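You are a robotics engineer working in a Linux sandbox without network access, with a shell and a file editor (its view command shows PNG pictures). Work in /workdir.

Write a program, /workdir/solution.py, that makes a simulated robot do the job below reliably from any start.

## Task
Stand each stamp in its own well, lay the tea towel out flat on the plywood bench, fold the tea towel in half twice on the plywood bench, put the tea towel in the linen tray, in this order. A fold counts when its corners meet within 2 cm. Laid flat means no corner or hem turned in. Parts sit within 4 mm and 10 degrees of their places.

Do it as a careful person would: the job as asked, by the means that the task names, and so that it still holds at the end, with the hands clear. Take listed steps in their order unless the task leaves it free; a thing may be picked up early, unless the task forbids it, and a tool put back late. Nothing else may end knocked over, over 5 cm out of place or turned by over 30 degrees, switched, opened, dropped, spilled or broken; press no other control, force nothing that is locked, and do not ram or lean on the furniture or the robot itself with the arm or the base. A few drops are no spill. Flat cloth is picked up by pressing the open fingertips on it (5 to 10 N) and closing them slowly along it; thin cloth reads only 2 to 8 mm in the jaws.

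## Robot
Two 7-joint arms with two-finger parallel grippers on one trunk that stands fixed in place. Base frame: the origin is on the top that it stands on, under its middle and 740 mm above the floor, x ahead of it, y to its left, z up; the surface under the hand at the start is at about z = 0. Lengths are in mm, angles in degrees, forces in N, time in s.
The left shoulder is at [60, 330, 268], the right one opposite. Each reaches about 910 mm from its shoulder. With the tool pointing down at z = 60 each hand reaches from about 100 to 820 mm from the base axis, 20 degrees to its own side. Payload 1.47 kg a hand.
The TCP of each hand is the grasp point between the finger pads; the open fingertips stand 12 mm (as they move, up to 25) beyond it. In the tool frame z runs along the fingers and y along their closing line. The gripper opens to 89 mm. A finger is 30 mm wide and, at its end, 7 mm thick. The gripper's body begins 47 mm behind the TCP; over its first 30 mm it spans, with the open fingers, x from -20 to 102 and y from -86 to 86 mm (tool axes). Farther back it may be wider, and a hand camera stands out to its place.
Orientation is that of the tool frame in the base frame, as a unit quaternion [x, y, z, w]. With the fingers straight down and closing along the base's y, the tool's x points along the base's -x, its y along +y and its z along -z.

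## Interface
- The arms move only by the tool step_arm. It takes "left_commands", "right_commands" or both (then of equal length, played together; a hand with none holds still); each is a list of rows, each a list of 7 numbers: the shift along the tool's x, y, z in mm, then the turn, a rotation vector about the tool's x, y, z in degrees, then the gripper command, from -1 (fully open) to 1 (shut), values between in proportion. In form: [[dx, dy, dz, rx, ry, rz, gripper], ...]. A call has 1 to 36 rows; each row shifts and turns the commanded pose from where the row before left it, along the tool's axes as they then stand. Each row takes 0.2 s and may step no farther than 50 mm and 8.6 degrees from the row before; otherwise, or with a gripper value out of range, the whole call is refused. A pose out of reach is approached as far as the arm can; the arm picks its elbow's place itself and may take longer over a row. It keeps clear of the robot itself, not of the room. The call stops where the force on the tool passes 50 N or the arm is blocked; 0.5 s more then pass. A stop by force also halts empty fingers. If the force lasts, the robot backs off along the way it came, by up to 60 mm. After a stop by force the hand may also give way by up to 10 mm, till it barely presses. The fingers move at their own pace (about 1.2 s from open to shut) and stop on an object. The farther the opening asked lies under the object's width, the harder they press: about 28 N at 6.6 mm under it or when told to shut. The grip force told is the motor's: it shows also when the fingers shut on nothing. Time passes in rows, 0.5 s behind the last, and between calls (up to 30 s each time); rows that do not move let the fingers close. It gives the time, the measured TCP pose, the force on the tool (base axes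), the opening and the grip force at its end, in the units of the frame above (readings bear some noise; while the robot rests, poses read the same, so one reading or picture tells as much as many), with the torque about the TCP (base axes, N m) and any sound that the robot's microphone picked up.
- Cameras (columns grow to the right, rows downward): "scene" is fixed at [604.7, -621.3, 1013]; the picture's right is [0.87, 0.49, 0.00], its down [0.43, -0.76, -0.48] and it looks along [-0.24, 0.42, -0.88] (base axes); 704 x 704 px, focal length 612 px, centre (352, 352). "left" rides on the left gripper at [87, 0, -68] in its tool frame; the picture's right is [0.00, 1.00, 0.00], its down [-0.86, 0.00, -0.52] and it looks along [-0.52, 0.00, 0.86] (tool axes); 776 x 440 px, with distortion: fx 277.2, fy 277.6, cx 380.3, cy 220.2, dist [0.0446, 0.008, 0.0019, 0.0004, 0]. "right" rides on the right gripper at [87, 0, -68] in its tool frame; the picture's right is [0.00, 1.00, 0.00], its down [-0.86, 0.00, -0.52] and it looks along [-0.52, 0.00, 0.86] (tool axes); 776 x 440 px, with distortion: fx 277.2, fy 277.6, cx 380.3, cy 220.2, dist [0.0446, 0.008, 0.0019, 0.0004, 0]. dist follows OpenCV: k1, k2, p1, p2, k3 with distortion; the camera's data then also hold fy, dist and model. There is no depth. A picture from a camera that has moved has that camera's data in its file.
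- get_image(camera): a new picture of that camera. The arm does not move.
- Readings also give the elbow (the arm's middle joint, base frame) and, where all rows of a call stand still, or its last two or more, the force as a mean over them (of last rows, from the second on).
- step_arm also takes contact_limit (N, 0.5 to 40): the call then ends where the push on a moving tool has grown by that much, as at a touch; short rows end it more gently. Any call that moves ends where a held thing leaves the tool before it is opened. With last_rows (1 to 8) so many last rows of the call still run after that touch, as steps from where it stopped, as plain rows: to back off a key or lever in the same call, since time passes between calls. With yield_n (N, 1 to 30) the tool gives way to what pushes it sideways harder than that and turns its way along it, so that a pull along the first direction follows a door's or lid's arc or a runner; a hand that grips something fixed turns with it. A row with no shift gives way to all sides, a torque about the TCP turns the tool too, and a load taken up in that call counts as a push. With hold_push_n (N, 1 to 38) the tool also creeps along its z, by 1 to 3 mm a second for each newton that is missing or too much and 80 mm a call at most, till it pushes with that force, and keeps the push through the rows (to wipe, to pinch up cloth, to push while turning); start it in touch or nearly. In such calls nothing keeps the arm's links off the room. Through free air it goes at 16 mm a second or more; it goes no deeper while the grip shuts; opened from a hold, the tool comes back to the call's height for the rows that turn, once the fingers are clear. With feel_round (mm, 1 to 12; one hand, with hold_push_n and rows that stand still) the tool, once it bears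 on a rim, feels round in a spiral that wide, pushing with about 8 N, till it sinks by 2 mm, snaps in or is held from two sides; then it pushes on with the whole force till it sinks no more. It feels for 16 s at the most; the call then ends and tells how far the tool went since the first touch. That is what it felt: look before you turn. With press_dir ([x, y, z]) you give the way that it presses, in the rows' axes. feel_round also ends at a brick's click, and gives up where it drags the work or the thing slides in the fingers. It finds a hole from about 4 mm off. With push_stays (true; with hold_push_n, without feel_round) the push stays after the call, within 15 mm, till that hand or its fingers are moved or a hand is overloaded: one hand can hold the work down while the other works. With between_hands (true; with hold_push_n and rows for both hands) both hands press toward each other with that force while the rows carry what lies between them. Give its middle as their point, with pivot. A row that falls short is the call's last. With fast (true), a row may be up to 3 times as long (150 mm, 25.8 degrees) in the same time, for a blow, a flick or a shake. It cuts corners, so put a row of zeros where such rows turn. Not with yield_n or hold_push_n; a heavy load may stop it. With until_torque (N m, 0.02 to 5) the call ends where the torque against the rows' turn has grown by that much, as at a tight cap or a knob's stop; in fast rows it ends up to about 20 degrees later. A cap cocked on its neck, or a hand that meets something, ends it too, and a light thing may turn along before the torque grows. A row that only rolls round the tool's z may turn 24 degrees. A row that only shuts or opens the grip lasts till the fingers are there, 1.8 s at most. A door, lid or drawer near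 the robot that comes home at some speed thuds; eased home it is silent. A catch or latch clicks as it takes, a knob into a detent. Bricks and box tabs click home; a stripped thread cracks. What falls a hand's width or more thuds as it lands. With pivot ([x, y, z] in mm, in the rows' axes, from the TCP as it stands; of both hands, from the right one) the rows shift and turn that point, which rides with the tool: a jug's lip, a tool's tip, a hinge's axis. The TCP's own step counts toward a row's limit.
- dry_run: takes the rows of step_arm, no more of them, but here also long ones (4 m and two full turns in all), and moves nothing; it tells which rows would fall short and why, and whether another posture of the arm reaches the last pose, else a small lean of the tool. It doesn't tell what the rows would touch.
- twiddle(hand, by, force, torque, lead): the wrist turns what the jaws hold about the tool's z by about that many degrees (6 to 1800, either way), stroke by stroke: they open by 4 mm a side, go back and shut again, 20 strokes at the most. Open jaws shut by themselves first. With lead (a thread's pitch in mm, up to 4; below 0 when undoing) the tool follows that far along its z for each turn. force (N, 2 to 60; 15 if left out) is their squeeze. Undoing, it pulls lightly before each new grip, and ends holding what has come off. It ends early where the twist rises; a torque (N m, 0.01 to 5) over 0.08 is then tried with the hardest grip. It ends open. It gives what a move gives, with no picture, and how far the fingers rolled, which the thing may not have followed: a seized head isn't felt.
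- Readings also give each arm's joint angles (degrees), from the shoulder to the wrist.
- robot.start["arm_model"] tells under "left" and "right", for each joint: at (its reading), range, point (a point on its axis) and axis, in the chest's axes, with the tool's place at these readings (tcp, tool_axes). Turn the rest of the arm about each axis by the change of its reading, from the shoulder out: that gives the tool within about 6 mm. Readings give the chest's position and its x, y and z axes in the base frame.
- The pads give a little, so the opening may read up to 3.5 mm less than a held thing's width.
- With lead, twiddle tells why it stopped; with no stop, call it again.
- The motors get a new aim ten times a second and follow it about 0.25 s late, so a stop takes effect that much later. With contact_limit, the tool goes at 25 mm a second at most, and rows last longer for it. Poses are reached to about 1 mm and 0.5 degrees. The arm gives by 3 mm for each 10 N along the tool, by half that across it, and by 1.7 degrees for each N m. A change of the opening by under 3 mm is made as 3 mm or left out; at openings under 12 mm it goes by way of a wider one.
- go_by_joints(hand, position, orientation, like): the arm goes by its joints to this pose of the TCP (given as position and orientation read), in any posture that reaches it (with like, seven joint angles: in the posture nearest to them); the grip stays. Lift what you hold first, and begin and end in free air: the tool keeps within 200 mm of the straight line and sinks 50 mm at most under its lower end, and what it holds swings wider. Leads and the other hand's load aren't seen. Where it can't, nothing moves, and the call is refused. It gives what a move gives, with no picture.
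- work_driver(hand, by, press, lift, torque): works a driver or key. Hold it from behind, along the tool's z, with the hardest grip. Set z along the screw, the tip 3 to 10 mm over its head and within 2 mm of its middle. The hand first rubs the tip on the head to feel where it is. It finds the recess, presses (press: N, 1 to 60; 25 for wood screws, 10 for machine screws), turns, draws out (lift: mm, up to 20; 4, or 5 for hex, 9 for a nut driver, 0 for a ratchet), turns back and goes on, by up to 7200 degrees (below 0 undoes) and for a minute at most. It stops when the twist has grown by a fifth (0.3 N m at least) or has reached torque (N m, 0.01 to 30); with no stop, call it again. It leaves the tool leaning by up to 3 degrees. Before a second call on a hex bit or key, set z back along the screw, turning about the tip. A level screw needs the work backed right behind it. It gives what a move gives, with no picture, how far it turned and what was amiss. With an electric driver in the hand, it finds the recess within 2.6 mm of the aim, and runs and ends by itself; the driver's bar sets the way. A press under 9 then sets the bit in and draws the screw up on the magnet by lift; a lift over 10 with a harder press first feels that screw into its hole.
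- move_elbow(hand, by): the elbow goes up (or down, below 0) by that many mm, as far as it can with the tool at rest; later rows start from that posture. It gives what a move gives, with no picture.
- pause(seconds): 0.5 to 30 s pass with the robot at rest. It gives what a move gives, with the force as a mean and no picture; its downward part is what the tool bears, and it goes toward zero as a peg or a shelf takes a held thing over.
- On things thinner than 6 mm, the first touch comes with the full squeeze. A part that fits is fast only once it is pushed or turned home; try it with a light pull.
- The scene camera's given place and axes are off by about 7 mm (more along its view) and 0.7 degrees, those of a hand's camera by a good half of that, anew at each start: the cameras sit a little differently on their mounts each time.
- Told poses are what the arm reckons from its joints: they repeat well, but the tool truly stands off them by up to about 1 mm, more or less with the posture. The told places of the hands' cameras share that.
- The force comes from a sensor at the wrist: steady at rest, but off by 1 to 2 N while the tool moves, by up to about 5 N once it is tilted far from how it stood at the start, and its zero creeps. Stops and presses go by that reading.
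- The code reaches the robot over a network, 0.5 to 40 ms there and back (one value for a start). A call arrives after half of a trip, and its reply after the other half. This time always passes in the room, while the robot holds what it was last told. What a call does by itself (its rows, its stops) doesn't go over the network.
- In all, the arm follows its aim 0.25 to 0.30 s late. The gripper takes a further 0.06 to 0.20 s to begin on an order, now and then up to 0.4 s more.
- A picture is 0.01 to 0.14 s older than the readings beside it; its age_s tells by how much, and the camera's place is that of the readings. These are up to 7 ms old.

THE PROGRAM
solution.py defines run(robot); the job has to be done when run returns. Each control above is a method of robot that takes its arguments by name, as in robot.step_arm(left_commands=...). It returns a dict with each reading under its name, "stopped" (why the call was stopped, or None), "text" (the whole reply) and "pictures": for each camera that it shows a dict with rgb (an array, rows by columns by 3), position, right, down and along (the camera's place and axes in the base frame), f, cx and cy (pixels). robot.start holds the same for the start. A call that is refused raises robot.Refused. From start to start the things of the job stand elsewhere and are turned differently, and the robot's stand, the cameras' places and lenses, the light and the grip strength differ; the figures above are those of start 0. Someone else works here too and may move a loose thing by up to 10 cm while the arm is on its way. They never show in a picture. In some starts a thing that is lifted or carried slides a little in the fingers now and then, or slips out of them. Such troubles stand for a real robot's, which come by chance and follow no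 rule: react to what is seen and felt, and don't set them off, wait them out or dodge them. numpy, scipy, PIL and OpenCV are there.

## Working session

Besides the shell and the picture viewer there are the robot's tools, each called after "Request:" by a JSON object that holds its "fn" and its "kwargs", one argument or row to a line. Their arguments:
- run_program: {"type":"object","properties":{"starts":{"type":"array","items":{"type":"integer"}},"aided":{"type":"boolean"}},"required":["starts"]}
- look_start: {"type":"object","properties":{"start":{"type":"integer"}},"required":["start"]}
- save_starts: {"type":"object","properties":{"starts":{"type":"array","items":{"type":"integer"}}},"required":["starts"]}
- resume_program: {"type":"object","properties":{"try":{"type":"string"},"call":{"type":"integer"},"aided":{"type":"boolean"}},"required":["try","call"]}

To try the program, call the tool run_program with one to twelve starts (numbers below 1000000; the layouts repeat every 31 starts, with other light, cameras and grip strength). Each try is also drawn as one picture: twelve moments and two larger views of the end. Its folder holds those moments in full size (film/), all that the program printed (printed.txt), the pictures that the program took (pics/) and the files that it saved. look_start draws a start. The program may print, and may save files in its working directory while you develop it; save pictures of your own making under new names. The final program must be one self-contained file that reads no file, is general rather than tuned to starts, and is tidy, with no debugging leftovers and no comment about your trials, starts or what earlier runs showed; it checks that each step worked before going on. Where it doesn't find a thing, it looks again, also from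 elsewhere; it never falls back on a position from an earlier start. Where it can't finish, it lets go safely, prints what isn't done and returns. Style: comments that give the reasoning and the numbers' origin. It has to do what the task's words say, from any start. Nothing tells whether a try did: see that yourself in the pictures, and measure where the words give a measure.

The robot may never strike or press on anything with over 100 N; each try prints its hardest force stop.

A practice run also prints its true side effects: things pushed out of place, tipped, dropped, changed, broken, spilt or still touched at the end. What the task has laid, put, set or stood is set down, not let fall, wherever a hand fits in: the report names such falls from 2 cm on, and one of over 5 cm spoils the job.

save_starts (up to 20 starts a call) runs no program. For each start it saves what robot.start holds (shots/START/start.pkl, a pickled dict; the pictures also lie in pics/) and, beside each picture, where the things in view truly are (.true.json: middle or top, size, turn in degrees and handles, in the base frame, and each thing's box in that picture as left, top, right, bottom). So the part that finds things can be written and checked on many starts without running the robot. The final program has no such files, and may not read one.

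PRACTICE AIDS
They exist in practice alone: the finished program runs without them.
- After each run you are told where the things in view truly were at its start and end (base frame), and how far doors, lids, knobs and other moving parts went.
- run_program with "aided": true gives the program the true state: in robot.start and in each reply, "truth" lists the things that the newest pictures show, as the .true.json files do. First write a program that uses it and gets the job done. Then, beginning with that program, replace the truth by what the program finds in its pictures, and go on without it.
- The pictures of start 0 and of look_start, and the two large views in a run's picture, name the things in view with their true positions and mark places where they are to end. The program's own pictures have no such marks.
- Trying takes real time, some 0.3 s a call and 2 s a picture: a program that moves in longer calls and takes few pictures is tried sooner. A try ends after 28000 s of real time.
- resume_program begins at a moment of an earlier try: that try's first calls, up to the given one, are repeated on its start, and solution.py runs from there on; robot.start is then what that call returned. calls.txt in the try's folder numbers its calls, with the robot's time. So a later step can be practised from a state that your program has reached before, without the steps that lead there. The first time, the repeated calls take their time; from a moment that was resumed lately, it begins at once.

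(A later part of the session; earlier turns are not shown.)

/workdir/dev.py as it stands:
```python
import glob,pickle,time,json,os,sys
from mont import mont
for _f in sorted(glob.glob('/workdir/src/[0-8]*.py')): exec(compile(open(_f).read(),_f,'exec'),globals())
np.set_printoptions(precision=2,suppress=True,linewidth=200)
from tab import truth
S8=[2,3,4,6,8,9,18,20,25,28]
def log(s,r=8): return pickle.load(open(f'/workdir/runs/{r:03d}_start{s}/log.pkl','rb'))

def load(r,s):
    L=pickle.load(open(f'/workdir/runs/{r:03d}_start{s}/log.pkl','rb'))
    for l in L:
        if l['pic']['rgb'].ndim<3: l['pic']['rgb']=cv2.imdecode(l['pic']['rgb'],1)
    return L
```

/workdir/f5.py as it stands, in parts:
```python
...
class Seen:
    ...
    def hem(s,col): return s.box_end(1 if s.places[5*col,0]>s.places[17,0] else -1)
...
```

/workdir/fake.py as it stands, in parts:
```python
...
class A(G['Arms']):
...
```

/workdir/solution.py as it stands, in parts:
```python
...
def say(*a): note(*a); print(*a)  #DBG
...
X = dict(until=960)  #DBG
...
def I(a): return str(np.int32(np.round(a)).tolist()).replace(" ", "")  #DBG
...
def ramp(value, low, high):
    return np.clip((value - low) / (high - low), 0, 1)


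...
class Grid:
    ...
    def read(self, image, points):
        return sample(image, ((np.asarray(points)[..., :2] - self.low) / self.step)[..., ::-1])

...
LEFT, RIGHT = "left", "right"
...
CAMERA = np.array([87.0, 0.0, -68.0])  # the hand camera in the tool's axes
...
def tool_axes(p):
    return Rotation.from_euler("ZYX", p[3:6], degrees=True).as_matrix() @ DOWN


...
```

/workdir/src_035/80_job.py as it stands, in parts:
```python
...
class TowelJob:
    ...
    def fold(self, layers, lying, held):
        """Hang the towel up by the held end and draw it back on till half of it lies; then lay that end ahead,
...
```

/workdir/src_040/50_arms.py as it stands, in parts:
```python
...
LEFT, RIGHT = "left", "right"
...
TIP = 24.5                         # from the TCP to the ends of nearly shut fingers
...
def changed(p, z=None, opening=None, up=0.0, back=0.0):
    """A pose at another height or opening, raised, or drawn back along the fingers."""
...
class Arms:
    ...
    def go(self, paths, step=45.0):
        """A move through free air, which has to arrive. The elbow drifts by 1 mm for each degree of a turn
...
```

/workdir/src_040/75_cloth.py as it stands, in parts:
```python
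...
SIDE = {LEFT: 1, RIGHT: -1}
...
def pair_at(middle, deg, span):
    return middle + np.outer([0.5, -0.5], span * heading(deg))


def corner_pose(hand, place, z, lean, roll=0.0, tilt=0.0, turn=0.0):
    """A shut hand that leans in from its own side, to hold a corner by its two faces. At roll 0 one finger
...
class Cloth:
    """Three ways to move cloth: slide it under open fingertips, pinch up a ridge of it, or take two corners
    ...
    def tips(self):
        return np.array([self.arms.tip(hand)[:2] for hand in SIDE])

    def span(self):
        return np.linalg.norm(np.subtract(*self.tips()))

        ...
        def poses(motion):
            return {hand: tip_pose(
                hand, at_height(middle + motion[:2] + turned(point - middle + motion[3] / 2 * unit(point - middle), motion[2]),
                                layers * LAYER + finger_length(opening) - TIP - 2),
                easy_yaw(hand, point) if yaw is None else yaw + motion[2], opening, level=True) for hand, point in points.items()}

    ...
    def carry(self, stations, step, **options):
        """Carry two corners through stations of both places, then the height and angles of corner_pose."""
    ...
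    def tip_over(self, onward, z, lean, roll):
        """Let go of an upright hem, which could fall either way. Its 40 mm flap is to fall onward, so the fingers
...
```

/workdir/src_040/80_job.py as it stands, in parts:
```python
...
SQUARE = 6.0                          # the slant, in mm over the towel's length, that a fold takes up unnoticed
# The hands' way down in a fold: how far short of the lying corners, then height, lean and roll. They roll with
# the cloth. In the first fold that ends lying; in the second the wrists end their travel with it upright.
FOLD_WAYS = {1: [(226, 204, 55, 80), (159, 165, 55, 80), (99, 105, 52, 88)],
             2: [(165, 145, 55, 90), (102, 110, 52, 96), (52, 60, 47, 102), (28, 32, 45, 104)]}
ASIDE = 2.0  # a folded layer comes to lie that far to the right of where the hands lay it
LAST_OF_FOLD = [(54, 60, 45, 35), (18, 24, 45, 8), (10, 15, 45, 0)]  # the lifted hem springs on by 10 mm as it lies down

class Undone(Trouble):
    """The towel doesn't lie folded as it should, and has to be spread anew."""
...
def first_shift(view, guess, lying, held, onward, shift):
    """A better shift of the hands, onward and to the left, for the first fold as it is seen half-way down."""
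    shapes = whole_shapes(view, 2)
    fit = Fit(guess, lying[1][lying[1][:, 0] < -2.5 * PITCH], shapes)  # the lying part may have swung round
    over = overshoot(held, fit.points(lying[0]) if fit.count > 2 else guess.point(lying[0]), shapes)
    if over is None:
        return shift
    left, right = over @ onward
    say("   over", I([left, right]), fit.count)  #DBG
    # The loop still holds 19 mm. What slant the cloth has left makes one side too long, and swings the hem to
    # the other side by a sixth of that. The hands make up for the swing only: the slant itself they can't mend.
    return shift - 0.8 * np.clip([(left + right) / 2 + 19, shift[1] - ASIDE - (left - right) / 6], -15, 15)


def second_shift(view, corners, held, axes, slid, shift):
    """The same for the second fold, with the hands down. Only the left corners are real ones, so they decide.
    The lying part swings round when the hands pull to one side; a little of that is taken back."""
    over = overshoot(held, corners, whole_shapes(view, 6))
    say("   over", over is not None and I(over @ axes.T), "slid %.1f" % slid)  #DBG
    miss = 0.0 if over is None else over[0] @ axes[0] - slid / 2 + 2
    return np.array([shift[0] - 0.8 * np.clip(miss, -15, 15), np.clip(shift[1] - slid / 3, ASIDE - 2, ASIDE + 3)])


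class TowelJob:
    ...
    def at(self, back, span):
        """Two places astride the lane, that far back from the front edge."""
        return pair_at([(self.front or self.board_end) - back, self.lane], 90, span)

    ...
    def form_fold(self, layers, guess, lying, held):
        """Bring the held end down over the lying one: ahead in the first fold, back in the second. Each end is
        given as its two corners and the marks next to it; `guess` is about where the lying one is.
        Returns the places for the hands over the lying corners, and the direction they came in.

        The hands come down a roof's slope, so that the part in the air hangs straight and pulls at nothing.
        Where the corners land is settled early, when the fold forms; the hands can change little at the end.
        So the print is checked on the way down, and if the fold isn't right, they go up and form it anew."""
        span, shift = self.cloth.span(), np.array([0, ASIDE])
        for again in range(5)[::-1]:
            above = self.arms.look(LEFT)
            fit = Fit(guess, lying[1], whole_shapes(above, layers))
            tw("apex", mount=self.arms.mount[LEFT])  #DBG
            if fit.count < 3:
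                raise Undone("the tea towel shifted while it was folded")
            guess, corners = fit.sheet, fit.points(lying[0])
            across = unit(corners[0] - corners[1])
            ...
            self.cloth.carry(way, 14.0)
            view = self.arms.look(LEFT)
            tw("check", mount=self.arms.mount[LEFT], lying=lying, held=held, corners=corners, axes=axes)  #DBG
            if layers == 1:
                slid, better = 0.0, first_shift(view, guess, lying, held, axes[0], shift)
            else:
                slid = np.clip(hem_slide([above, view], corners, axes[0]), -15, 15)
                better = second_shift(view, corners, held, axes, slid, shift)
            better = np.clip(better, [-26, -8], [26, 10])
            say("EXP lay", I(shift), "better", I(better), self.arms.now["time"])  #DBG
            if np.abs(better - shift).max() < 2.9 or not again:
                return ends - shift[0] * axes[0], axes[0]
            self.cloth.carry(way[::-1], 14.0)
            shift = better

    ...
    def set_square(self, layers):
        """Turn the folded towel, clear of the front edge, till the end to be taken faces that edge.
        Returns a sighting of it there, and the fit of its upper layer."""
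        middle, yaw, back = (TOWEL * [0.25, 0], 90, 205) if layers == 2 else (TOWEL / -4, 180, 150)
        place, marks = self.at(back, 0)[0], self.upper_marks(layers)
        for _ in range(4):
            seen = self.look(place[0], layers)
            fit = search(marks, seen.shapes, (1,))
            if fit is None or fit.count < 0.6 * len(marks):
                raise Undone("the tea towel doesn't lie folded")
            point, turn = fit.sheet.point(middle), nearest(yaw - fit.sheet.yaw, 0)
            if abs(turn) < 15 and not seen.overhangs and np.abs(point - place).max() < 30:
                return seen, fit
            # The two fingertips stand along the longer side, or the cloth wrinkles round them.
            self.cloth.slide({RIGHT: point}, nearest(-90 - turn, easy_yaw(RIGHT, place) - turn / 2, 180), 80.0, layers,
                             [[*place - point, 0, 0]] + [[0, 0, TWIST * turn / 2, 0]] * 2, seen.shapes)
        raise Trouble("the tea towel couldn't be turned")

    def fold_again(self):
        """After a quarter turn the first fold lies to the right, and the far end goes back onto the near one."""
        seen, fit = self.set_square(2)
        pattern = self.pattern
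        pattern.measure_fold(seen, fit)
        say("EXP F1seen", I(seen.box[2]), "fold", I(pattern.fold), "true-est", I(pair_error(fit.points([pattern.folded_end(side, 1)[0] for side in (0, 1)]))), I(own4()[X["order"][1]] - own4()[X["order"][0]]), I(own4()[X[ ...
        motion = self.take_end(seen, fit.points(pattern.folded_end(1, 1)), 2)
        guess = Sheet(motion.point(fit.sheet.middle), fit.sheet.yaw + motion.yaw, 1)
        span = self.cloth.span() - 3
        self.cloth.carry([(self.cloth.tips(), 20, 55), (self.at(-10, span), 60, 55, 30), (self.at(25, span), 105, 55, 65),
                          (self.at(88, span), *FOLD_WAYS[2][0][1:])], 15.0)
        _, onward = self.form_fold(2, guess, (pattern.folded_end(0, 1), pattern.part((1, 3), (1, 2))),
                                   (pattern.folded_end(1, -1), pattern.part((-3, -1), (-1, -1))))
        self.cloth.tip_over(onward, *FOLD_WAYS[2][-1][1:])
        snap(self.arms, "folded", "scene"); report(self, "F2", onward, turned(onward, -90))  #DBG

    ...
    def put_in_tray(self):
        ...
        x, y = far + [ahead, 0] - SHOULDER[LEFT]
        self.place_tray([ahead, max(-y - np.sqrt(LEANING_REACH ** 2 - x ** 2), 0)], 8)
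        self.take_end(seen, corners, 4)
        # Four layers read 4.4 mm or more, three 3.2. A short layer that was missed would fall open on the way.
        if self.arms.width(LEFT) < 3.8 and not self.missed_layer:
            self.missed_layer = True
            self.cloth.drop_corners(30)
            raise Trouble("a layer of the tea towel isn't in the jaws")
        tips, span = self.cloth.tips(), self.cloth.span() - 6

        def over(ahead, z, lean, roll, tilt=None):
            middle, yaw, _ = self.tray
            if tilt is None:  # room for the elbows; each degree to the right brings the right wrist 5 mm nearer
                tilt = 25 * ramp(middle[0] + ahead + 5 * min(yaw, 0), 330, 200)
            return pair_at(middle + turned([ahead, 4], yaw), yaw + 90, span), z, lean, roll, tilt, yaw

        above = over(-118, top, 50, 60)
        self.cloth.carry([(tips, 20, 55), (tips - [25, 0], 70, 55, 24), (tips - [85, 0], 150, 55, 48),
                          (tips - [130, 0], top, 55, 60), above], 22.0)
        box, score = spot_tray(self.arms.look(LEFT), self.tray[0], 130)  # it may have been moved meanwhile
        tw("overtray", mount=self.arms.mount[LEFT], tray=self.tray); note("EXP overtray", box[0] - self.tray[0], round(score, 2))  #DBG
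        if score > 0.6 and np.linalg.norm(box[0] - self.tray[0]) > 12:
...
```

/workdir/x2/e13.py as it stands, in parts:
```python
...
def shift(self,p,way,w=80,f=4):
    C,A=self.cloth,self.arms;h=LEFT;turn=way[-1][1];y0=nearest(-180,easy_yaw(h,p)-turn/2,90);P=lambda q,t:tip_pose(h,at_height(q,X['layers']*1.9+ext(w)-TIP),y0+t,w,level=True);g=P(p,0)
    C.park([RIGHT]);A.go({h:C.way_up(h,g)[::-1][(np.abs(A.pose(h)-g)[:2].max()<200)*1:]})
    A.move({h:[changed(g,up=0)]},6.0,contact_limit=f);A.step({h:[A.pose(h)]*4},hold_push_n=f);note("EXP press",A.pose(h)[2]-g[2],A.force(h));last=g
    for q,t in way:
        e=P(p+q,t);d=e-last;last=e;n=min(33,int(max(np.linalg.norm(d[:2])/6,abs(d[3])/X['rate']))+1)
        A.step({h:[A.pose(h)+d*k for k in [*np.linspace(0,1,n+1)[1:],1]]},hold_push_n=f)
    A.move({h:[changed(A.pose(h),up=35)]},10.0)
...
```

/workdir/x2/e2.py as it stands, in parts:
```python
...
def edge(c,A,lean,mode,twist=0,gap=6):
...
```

View /workdir/v/a.jpg

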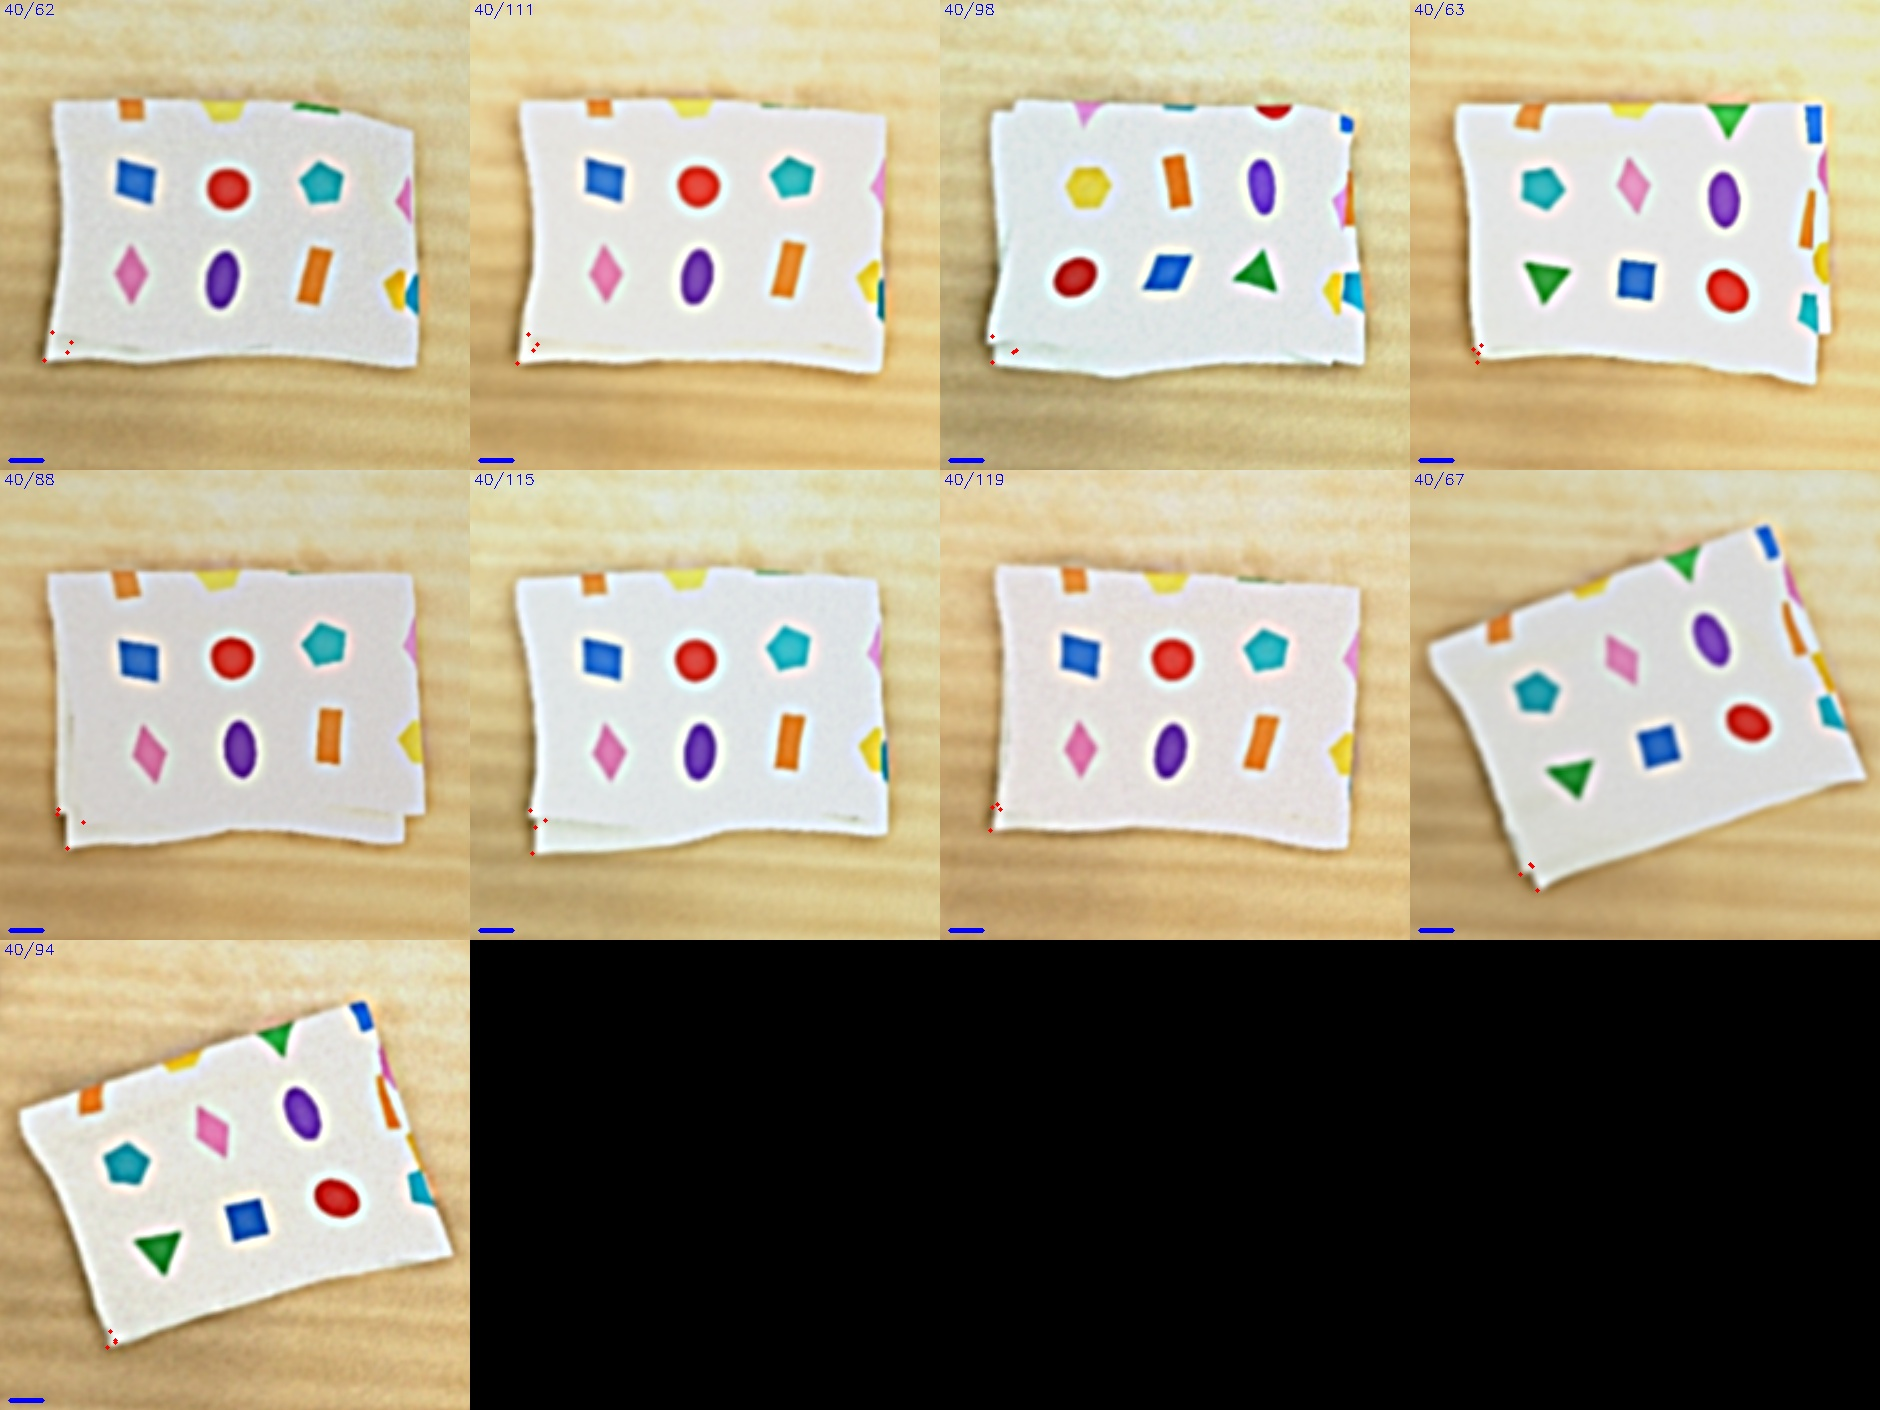

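```bash
cd /workdir && python3 - <<'E'
def sub(f,a,b,n=1):
    s=open(f).read(); assert s.count(a)>=1,(f,a); open(f,'w').write(s.replace(a,b,n))
J,C='src/80_job.py','src/75_cloth.py'
sub(J,'''# The hands' way down in a fold: how far short of the lying corners, then height, lean and roll. They roll with
# the cloth. In the first fold that ends lying; in the second the wrists end their travel with it upright.
''','''# The hands' way down in a fold: how far short of the lying corners, then height, lean, roll and tilt. They roll
# with the cloth. In the first fold that ends lying; in the second the wrists end their travel with it upright.
''')
sub(J,'''             2: [(165, 145, 55, 90), (102, 110, 52, 96), (52, 60, 47, 102), (28, 32, 45, 104)]}
ASIDE = 2.0  # a folded layer comes to lie that far to the right of where the hands lay it
''','''             2: [(165, 145, 60, 98, -10), (102, 110, 58, 102, -14), (52, 60, 48, 103, -6), (28, 32, 45, 104, 0)]}
# The way up in the second fold, by the distance back from the edge. Rolled jaws twist the corners, and the cloth
# buckles under the hem. The jaws roll ahead of the cloth, so that it buckles backward and the hem leans onward.
WAY_UP = [(-24, 14, 55, 12, 0), (-18, 42, 60, 55, -8), (-2, 78, 66, 88, -18), (30, 115, 66, 100, -22)]
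# How far to the left of the lying corners the hands lay each fold. The second fold's inner layer gains 13 mm on
# the outer one; laid 6 mm aside, the first fold leaves it that much shorter, and all four corners end together.
ASIDE = {1: 6.0, 2: 1.0}
''')
sub(J,'''    """A better shift of the hands, onward and to the left, for the first fold as it is seen half-way down."""''',
'''    """A better shift of the hands, onward and to the left, for the first fold as it is seen half-way down."""''')
sub(J,'''    left, right = over @ onward
    say("   over", I([left, right]), fit.count)  #DBG
    # The loop still holds 19 mm. What slant the cloth has left makes one side too long, and swings the hem to
    # the other side by a sixth of that. The hands make up for the swing only: the slant itself they can't mend.
    return shift - 0.8 * np.clip([(left + right) / 2 + 19, shift[1] - ASIDE - (left - right) / 6], -15, 15)
''','''    say("   over", I(over @ onward), fit.count)  #DBG
    # The loop still holds 19 mm. What slant the cloth has left makes one side longer; that the hands can't mend.
    return shift - [0.8 * np.clip(over.mean(0) @ onward + 19, -15, 15), 0]
''')
sub(J,'over[0] @ axes[0] - slid / 2 + 2','over[0] @ axes[0] - slid / 2 + 4')
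sub(J,'np.clip(shift[1] - slid / 3, ASIDE - 2, ASIDE + 3)','np.clip(shift[1] - slid / 3, ASIDE[2] - 1, ASIDE[2] + 3)')
sub(J,'np.array([0, ASIDE])','np.array([0, ASIDE[layers]])')
sub(J,'better = np.clip(better, [-26, -8], [26, 10])','better = np.clip(better, -26, 26)')
sub(J,'''        span = self.cloth.span() - 3
        self.cloth.carry([(self.cloth.tips(), 20, 55), (self.at(-10, span), 60, 55, 30), (self.at(25, span), 105, 55, 65),
                          (self.at(88, span), *FOLD_WAYS[2][0][1:])], 15.0)
''','''        tips, span = self.cloth.tips(), self.cloth.span()
        eased = 3  # the twisted corners draw the cloth taut between them
        eased = X.get("eased", 3)  #DBG
        self.cloth.carry([(tips, *WAY_UP[0][1:])] + [(self.at(back, span - eased * ramp(z, 0, 70)), z, *rest) for back, z, *rest in
                                                     WAY_UP[1:] + [(88, *FOLD_WAYS[2][0][1:])]], 15.0)
''')
sub(J,'self.cloth.tip_over(onward, *FOLD_WAYS[2][-1][1:])','self.cloth.tip_over(onward, *FOLD_WAYS[2][-1][1:4])')
sub(J,'''                raise Undone("the tea towel doesn't lie folded")
''','''                # Folded once, it can be spread anew; folded twice, tugs would only drag it into the things round it.
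                raise (Undone if layers == 2 else Trouble)("the tea towel doesn't lie folded")
''')
E
cat x2/ident.py; ./bx.sh "{}"; (timeout 200 python3 f5.py 27,8,6,18,3 > /tmp/a.txt 2>&1 &  timeout 200 python3 f5.py 12,17,0,22,10 > /tmp/b.txt 2>&1; wait); cut -c1-260 /tmp/a.txt /tmp/b.txt | grep -v "low elbow \(low\|slide\|start\|tray\)"; python3 - <<'E'
G={};exec(open('solution.py').read(),G);globals().update(G)
for st in ((145,55,90,0),(145,60,98,-10)):
    p=corner_pose(LEFT,[567,40],*st);R=tool_axes(p);c=p[:3]+R@CAMERA
    for q in ([370,60,3],[370,40,3],[370,-70,3],[404,20,3]):
        d=(np.array(q)-c)@R;z=d@[-.52,0,.86];print(st,q,np.int32([380+277*d[1]/z,220+277*(d@[-.86,0,-.52])/z]))
E
```

```text
IDENT={3: [401, 231, 1017, -207, 912], 39: [389, 252, 1029, -99, 926], 23: [349, 179, 933, 74, 915], 33: [356, 296, 916, -531, 750], 8: [383, 260, 1053, 54, 892], 5: [465, 357, 1419, -312, 1543], 17: [417, 201, 398, -921, 790], 35: [384, 259, 1372, 170, 1568], 26: [471, 399, 1056, -300, 829], 27: [427, 477, 996, 329, 907], 21: [380, 263, 1173, -92, 789], 9: [402, 228, 903, 448, 813], 2: [414, 504, 1356, 362, 1549], 57: [349, 305, 1411, 17, 1011], 11: [335, 203, 1190, -179, 755], 25: [356, 163, 540, -605, 950], 13: [404, 326, 1048, 162, 917], 6: [399, 350, 861, 286, 892], 14: [351, 343, 1366, -93, 1047], 19: [439, 304, 856, -555, 875], 29: [466, 385, 887, -526, 831], 30: [444, 296, 1110, -269, 779], 53: [402, 351, 1190, -4, 1274], 49: [414, 464, 1048, 338, 1222], 24: [445, 295, 1057, -665, 696], 36: [405, 408, 892, -458, 911], 7: [414, 207, 689, -706, 967], 0: [426, 453, 605, -621, 1013], 31: [429, 318, 938, -674, 719], 22: [413, 368, 944, -74, 1016], 20: [390, 298, 813, -635, 797], 10: [422, 190, 1018, 38, 868], 18: [360, 510, 1007, 449, 677], 15: [394, 242, 819, -778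, 801], 32: [447, 460, 1206, -51, 761], 37: [475, 391, 906, 414, 773], 12: [363, 286, 144, -948, 731], 16: [402, 230, 1047, 145, 927], 4: [373, 274, 987, -212, 899], 38: [421, 264, 1171, -217, 1302], 61: [459, 434, 1212, -12, 678], 1: [438, 468, 1494, 309, 1524], 28: [376, 270, 654, -748, 815], 34: [412, 210, 1183, 260, 1192]}
def ident(robot): return min(IDENT,key=lambda s:np.abs(np.array(IDENT[s])-(list(robot.start["left_position"])[:2]+list(robot.start["pictures"]["scene"]["position"]))).sum())
start 27
    None lane 32 shift [0,0] rows 2558.0 elbow x min -49 y max 434 wall 710.0
start 8
    None lane -65 shift [0,0] rows 2695.0 elbow x min -38 y max 440 wall 610.0
start 6
   low elbow held left [-93,271,516] [222,86,184,-233,38,43,0]
    None lane -65 shift [0,0] rows 2695.0 elbow x min -99 y max 435 wall 610.0
start 18
   BAD slide1 {'right': ([241, -157, 91, -179, -6, 0], [0, 0], [-4, -41, 45, 161, 36, 62, 10], [-102, -279, 512])}
   BAD low {'left': ([289, 124, 185, -258, 38, 11], [0, 0], [-9, -43, 19, 161, 56, 73, -101], [-100, 285, 514])}
   BAD slide1 {'right': ([241, -157, 91, -179, -6, 0], [0, 0], [-4, -41, 45, 161, 36, 62, 10], [-101, -280, 512])}
   low elbow held left [-89,310,525] [222,111,184,-233,38,43,0]
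   BAD held {'left': ([530, 44, 108, -317, 52, -50], [13, 1], [48, 25, -39, 127, 101, 74, -174], [194, 229, 513])}
    None lane -39 shift [0,0] rows 2759.5 elbow x min -100 y max 453 wall 710.0
start 3
    None lane -115 shift [0,14] rows 2616.0 elbow x min -54 y max 469 wall 560.0
start 12
   low elbow held left [-93,271,516] [222,86,184,-233,38,43,0]
    None lane -65 shift [0,0] rows 2747.5 elbow x min -99 y max 444 wall 610.0
start 17
    None lane -115 shift [0,0] rows 2732.5 elbow x min -39 y max 483 wall 560.0
start 0
   BAD slide1 {'right': ([234, -169, 60, -179, -6, 0], [0, 0], [-6, -41, 51, 166, 42, 57, 6], [-103, -269, 509])}
    None lane -50 shift [0,0] rows 2523.0 elbow x min -90 y max 427 wall 660.0
start 22
    None lane -37 shift [0,0] rows 2505.0 elbow x min -44 y max 425 wall 710.0
start 10
    None lane -115 shift [0,0] rows 2708.0 elbow x min -54 y max 452 wall 560.0
(145, 55, 90, 0) [370, 60, 3] [600 335]
(145, 55, 90, 0) [370, 40, 3] [593 311]
(145, 55, 90, 0) [370, -70, 3] [561 204]
(145, 55, 90, 0) [404, 20, 3] [551 289]
(145, 60, 98, -10) [370, 60, 3] [713 318]
(145, 60, 98, -10) [370, 40, 3] [695 290]
(145, 60, 98, -10) [370, -70, 3] [620 170]
(145, 60, 98, -10) [404, 20, 3] [627 271]
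```

```bash
cd /workdir && cat > j7.py <<'E'
from fake import *
import itertools
def test(F,lane,WAY,FW,show=False):
    a=A();c=Cloth(a);G['note']=G['snap']=lambda *a,**k:None;J=[]
    def step(paths,**o):
        for h,p in paths.items():
            for q in p:
                e=a.k[h].go(q[:3],tool_axes(q));J.append((h,int(changed(q,back=-TIP)[2]),int(a.k[h].q[6]),int(e[0]),int(a.k[h].elbow[0]),int(a.k[h].elbow[1]),int(a.k[h].q[3])))
            a.poses[h]=np.array(p[-1])
    a.step=step
    at=lambda b:pair_at([F-b,lane],90,170)
    a.go({h:[corner_pose(h,p,100,20)] for h,p in zip(SIDE,at(50))});a.go({h:[corner_pose(h,p,45,55)] for h,p in zip(SIDE,at(-24))});a.go({h:[corner_pose(h,p,0,55)] for h,p in zip(SIDE,at(-24))})
    J.clear();c.carry([(at(b),*r) for b,*r in WAY]+[(at(88),*FW[0][1:])],15.);up=list(J);J.clear()
    c.carry([(at(285-s),*r) for s,*r in FW],14.);dn=list(J)
    f=lambda L,h:min([j for j in L if j[0]==h],key=lambda j:j[2])[1:]
    print(F,lane,'up',f(up,LEFT),f(up,RIGHT),'down',f(dn,LEFT),f(dn,RIGHT))
for WAY,FW in [([(-24,20,55,0,0),(-10,60,55,30,0),(25,105,55,65,0)],[(165,145,55,90),(102,110,52,96),(52,60,47,102),(28,32,45,104)]),
   ([(-24,14,55,12,0),(-18,42,60,55,-8),(-2,78,66,88,-18),(30,115,66,100,-22)],[(165,145,60,98,-10),(102,110,58,102,-14),(52,60,48,103,-6),(28,32,45,104,0)]),
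   ([(-24,14,55,12,0),(-18,42,60,55,-8),(-2,78,64,85,-20),(30,115,62,90,-26)],[(165,145,58,94,-14),(102,110,55,97,-16),(52,60,48,101,-6),(28,32,45,104,0)]),
   ([(-24,14,55,12,0),(-18,42,60,58,-5),(-2,78,64,95,-8),(30,115,62,108,-8)],[(165,145,58,106,-3),(102,110,55,106,-5),(52,60,48,104,-3),(28,32,45,104,0)])]:
    print(WAY[-1])
    for F,lane in ((555,-39),(555,-65),(605,-115),(655,32),(655,-115)): test(F,lane,WAY,FW)
E
python3 j7.py; python3 - <<'E'
from r3 import *
print({s:np.int32(next(l for l in load(40,s) if l['cam']=='scene')['pic']['position']).tolist() for s in (62,63,94,66,67,80,111,84,115,88,119,98)})
E
```

```text
(25, 105, 55, 65, 0)
555 -39 up (145, -130, 0, 141, 320, 134) (145, -132, 0, 133, -338, 136) down (31, -163, 0, 97, 300, 159) (31, -165, 0, 70, -299, 166)
555 -65 up (145, -129, 0, 148, 318, 133) (145, -134, 0, 132, -341, 135) down (31, -164, 0, 110, 296, 156) (31, -165, 0, 69, -305, 167)
605 -115 up (145, -120, 0, 211, 339, 120) (145, -131, 0, 170, -376, 124) down (31, -160, 0, 167, 287, 143) (31, -165, 0, 113, -333, 158)
655 32 up (145, -125, 0, 210, 352, 115) (145, -123, 0, 217, -332, 114) down (31, -159, 0, 154, 321, 148) (31, -157, 0, 168, -311, 144)
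655 -115 up (145, -114, 0, 245, 344, 110) (145, -124, 0, 203, -410, 114) down (31, -154, 0, 190, 283, 136) (31, -161, 0, 148, -349, 149)
(30, 115, 66, 100, -22)
555 -39 up (108, -174, 0, 232, 434, 128) (108, -174, 0, 206, -419, 129) down (110, -172, 0, 61, 271, 157) (110, -174, 0, 64, -151, 159)
555 -65 up (102, -174, 0, 233, 353, 125) (108, -174, 0, 201, -419, 129) down (110, -172, 0, 72, 284, 154) (110, -174, 0, 65, -326, 159)
605 -115 up (115, -171, 0, 282, 409, 115) (115, -171, 0, 217, -443, 119) down (110, -173, 0, 148, 307, 141) (110, -174, 0, 114, -345, 148)
655 32 up (115, -168, 0, 260, 396, 109) (115, -169, 0, 269, -369, 108) down (110, -170, 0, 151, 337, 140) (110, -169, 0, 161, -333, 138)
655 -115 up (115, -161, 0, 302, 406, 105) (115, -161, 0, 238, -481, 108) down (110, -169, 0, 180, 306, 132) (110, -171, 0, 149, -365, 139)
(30, 115, 62, 90, -26)
555 -39 up (115, -174, 0, 198, 339, 131) (114, -172, 0, 187, -385, 133) down (110, -168, 0, 59, 300, 157) (110, -169, 0, 45, -275, 161)
555 -65 up (115, -174, 0, 200, 323, 129) (114, -172, 0, 184, -383, 133) down (110, -168, 0, 71, 304, 155) (110, -170, 0, 50, -287, 161)
605 -115 up (115, -167, 0, 276, 402, 116) (114, -166, 0, 207, -429, 122) down (110, -169, 0, 140, 305, 141) (110, -170, 0, 102, -328, 150)
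655 32 up (115, -163, 0, 249, 386, 112) (114, -163, 0, 258, -360, 111) down (110, -166, 0, 139, 332, 142) (110, -165, 0, 150, -326, 139)
655 -115 up (115, -156, 0, 297, 399, 107) (114, -156, 0, 230, -470, 112) down (110, -165, 0, 173, 304, 133) (110, -167, 0, 137, -357, 141)
(30, 115, 62, 108, -8)
555 -39 up (115, -165, 0, 211, 343, 125) (115, -164, 0, 200, -391, 127) down (50, -163, 0, 82, 299, 159) (110, -165, 0, 67, -292, 156)
555 -65 up (115, -164, 0, 218, 346, 124) (115, -165, 0, 198, -388, 127) down (31, -164, 0, 111, 298, 156) (110, -166, 0, 70, -302, 156)
605 -115 up (115, -152, 0, 275, 383, 112) (115, -159, 0, 221, -431, 115) down (31, -161, 0, 171, 291, 143) (99, -165, 0, 113, -340, 147)
655 32 up (115, -155, 0, 263, 384, 105) (115, -154, 0, 270, -358, 104) down (99, -160, 0, 151, 333, 139) (89, -158, 0, 160, -326, 139)
655 -115 up (115, -144, 0, 298, 379, 101) (115, -149, 0, 247, -463, 104) down (99, -156, 0, 181, 301, 131) (79, -162, 0, 144, -355, 142)
{62: [770, -456, 1031], 63: [1035, 80, 960], 94: [1133, -432, 710], 66: [493, -801, 775], 67: [875, -641, 780], 80: [1124, -829, 1477], 111: [840, 131, 1012], 84: [980, -897, 987], 115: [560, -806, 766], 88: [1112, -260, 773], 119: [891, -28, 1038], 98: [1068, -945, 874]}
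```

```bash
cd /workdir && python3 - <<'E'
def sub(f,a,b,n=1):
    s=open(f).read(); assert s.count(a)>=1,(f,a); open(f,'w').write(s.replace(a,b,n))
J='src/80_job.py'
sub(J,'then height, lean, roll and tilt. They roll\n# with the cloth.','then height, lean and roll. They roll\n# with the cloth.')
sub(J,'[(165, 145, 60, 98, -10), (102, 110, 58, 102, -14), (52, 60, 48, 103, -6), (28, 32, 45, 104, 0)]','[(165, 145, 58, 112), (102, 110, 55, 113), (52, 60, 48, 108), (28, 32, 45, 104)]')
sub(J,'[(-24, 14, 55, 12, 0), (-18, 42, 60, 55, -8), (-2, 78, 66, 88, -18), (30, 115, 66, 100, -22)]','[(-24, 14, 55, 12), (-18, 42, 60, 62), (-2, 78, 64, 104), (30, 115, 62, 120)]')
sub(J,'*FOLD_WAYS[2][-1][1:4])','*FOLD_WAYS[2][-1][1:])')
s=open('j7.py').read();i=s.index('for WAY,FW in');open('j7.py','w').write(s[:i]+'''
for F,lane in ((555,-39),(555,-65),(555,30),(605,-115),(655,32),(655,-115)): test(F,lane,WAY_UP,FOLD_WAYS[2])
for st in (FOLD_WAYS[2][0][1:],):
    p=corner_pose(LEFT,[567,40],*st);R=tool_axes(p);c=p[:3]+R@CAMERA
    for q in ([370,60,3],[370,40,3],[370,-70,3],[404,20,3]):
        d=(np.array(q)-c)@R;z=d@[-.52,0,.86];print(st,q,np.int32([380+277*d[1]/z,220+277*(d@[-.86,0,-.52])/z]))
''')
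open('x2/ident.py','w').write('''
IDENT={62: [770, -456, 1031], 63: [1035, 80, 960], 94: [1133, -432, 710], 66: [493, -801, 775], 67: [875, -641, 780], 80: [1124, -829, 1477], 111: [840, 131, 1012], 84: [980, -897, 987], 115: [560, -806, 766], 88: [1112, -260, 773], 119: [891, -28, 1038], 98: [1068, -945, 874]}
def ident(robot): return min(IDENT,key=lambda s:np.abs(np.array(IDENT[s])-list(robot.start["pictures"]["scene"]["position"])).sum())
''')
E
./bx.sh "{}"; python3 j7.py; python3 f5.py 18 | cut -c1-200 | grep -v "low elbow"; sed -n 169,190p src/70_towel.py; grep -n "class Fit" -A22 src/70_towel.py
```

```text
555 -39 up (115, -166, 0, 220, 347, 122) (115, -165, 0, 209, -397, 124) down (110, -163, 0, 88, 307, 151) (110, -166, 0, 78, -300, 154)
555 -65 up (115, -165, 0, 227, 350, 121) (115, -166, 0, 207, -395, 123) down (31, -164, 0, 111, 298, 156) (110, -167, 0, 80, -308, 154)
555 30 up (115, -168, 0, 211, 350, 123) (115, -167, 0, 216, -335, 122) down (110, -165, 0, 79, 318, 154) (110, -163, 0, 87, -312, 152)
605 -115 up (115, -152, 0, 280, 382, 109) (115, -160, 0, 230, -436, 111) down (41, -160, 0, 165, 292, 143) (110, -165, 0, 124, -353, 143)
655 32 up (115, -157, 0, 271, 387, 101) (115, -155, 0, 278, -360, 100) down (110, -160, 0, 162, 337, 135) (110, -157, 0, 172, -333, 133)
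655 -115 up (115, -145, 0, 303, 376, 98) (115, -151, 0, 255, -464, 100) down (110, -155, 0, 189, 304, 128) (110, -162, 0, 160, -366, 133)
(145, 58, 112) [370, 60, 3] [701 271]
(145, 58, 112) [370, 40, 3] [681 246]
(145, 58, 112) [370, -70, 3] [598 140]
(145, 58, 112) [404, 20, 3] [616 237]
start 18
   BAD slide1 {'right': ([241, -157, 91, -179, -6, 0], [0, 0], [-4, -41, 45, 161, 36, 62, 10], [-102, -279, 512])}
   BAD low {'left': ([289, 124, 185, -258, 38, 11], [0, 0], [-9, -43, 19, 161, 56, 73, -101], [-100, 285, 514])}
   BAD slide1 {'right': ([241, -157, 91, -179, -6, 0], [0, 0], [-4, -41, 45, 161, 36, 62, 10], [-101, -280, 512])}
    None lane -39 shift [0,0] rows 2730.5 elbow x min -100 y max 451 wall 710.0
def hem_slide(views, corners, outward):
    """How far a hem has slid outward at its first corner from one view to the next. On rays across it, the wood's
    warm tint begins where the cloth ends. It mostly swings, so the slide is followed into the corner."""
    along = np.arange(20, 130, 10)
    spots = corners[0] + np.outer(along, unit(corners[1] - corners[0]))
    rays, ends = at_height(spots[:, None] + np.outer(np.arange(-14, 40), outward), 2 * LAYER), []
    for view in views:
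        red, _, blue = cv2.split(sample(view.rgb, view.project(rays)))
        warmth = (red - blue) / (red + blue + 1)
        border = (warmth.min(1, keepdims=True) + 2 * np.median(warmth[:, -10:], 1, keepdims=True)) / 3
        ends.append((warmth < border)[:, ::-1].argmax(1))
    return theilslopes(ends[0] - ends[1], along)[1]


class Pattern:
    """The marks and corners of the towel as it lies flat, with x toward the far hem and y to the left.
    Woven cloth is never quite true: its corners lie up to 10 mm off where the shapes next to them say."""

    def __init__(self, seen, far, near):
        self.sheet = Sheet((far + near).mean(0) / 2, bearing((far - near).sum(0)), 1)
        self.marks = np.column_stack([np.round(self.sheet.own(seen.places) / PITCH) * PITCH, INKS])
        self.far, self.near = np.split(rectangle(*TOWEL)[[0, 3, 1, 2]], 2)  # the left corner comes first
120:class Fit:
121-    """Marks on a picture's shapes, from a guess that may be 50 mm off: no colour comes twice within 160 mm."""
122-
123-    def __init__(self, guess, marks, shapes):
124-        self.sheet = Sheet(guess.middle, guess.yaw, guess.face)
125-        self.own, self.places = pairs_of(guess, marks, shapes, 50)
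126-        if len(self.own):
127-            self.sheet.middle += np.median(self.places - guess.point(self.own), 0)
128-        for reach in (20, 14):
129-            self.own, self.places = pairs_of(self.sheet, marks, shapes, reach)
130-            if len(self.own) > 1:
131-                self.sheet = sheet_through(self.own, self.places, guess.face)
132-        self.count = len(self.own)
133-
134-    def points(self, own):
135-        """Cloth gives, so each point goes mainly by the shapes next to it."""
136-        return np.array([sheet_through(self.own, self.places, self.sheet.face,
137-                                       np.exp(-np.linalg.norm(self.own - point, axis=1) / 50)).point(point)
138-                         for point in own])
139-
140-
141-def search(marks, shapes, faces=(1, -1)):
142-    """The best fit of the marks anywhere, tried from every two neighbours; None under four shapes."""
```

```bash
cd /workdir && sed -i 's/WAY_UP\[1:\] + \[(88, /WAY_UP[1:] + [(102, /' src/80_job.py && ./bx.sh "{s:dict(eased=13) for s in (66,111,62,115,63,88)}" && echo 'X.update(nostamps=1, until=470)' >> solution.py && cp -r src src_041
```

```text
(no output)
```

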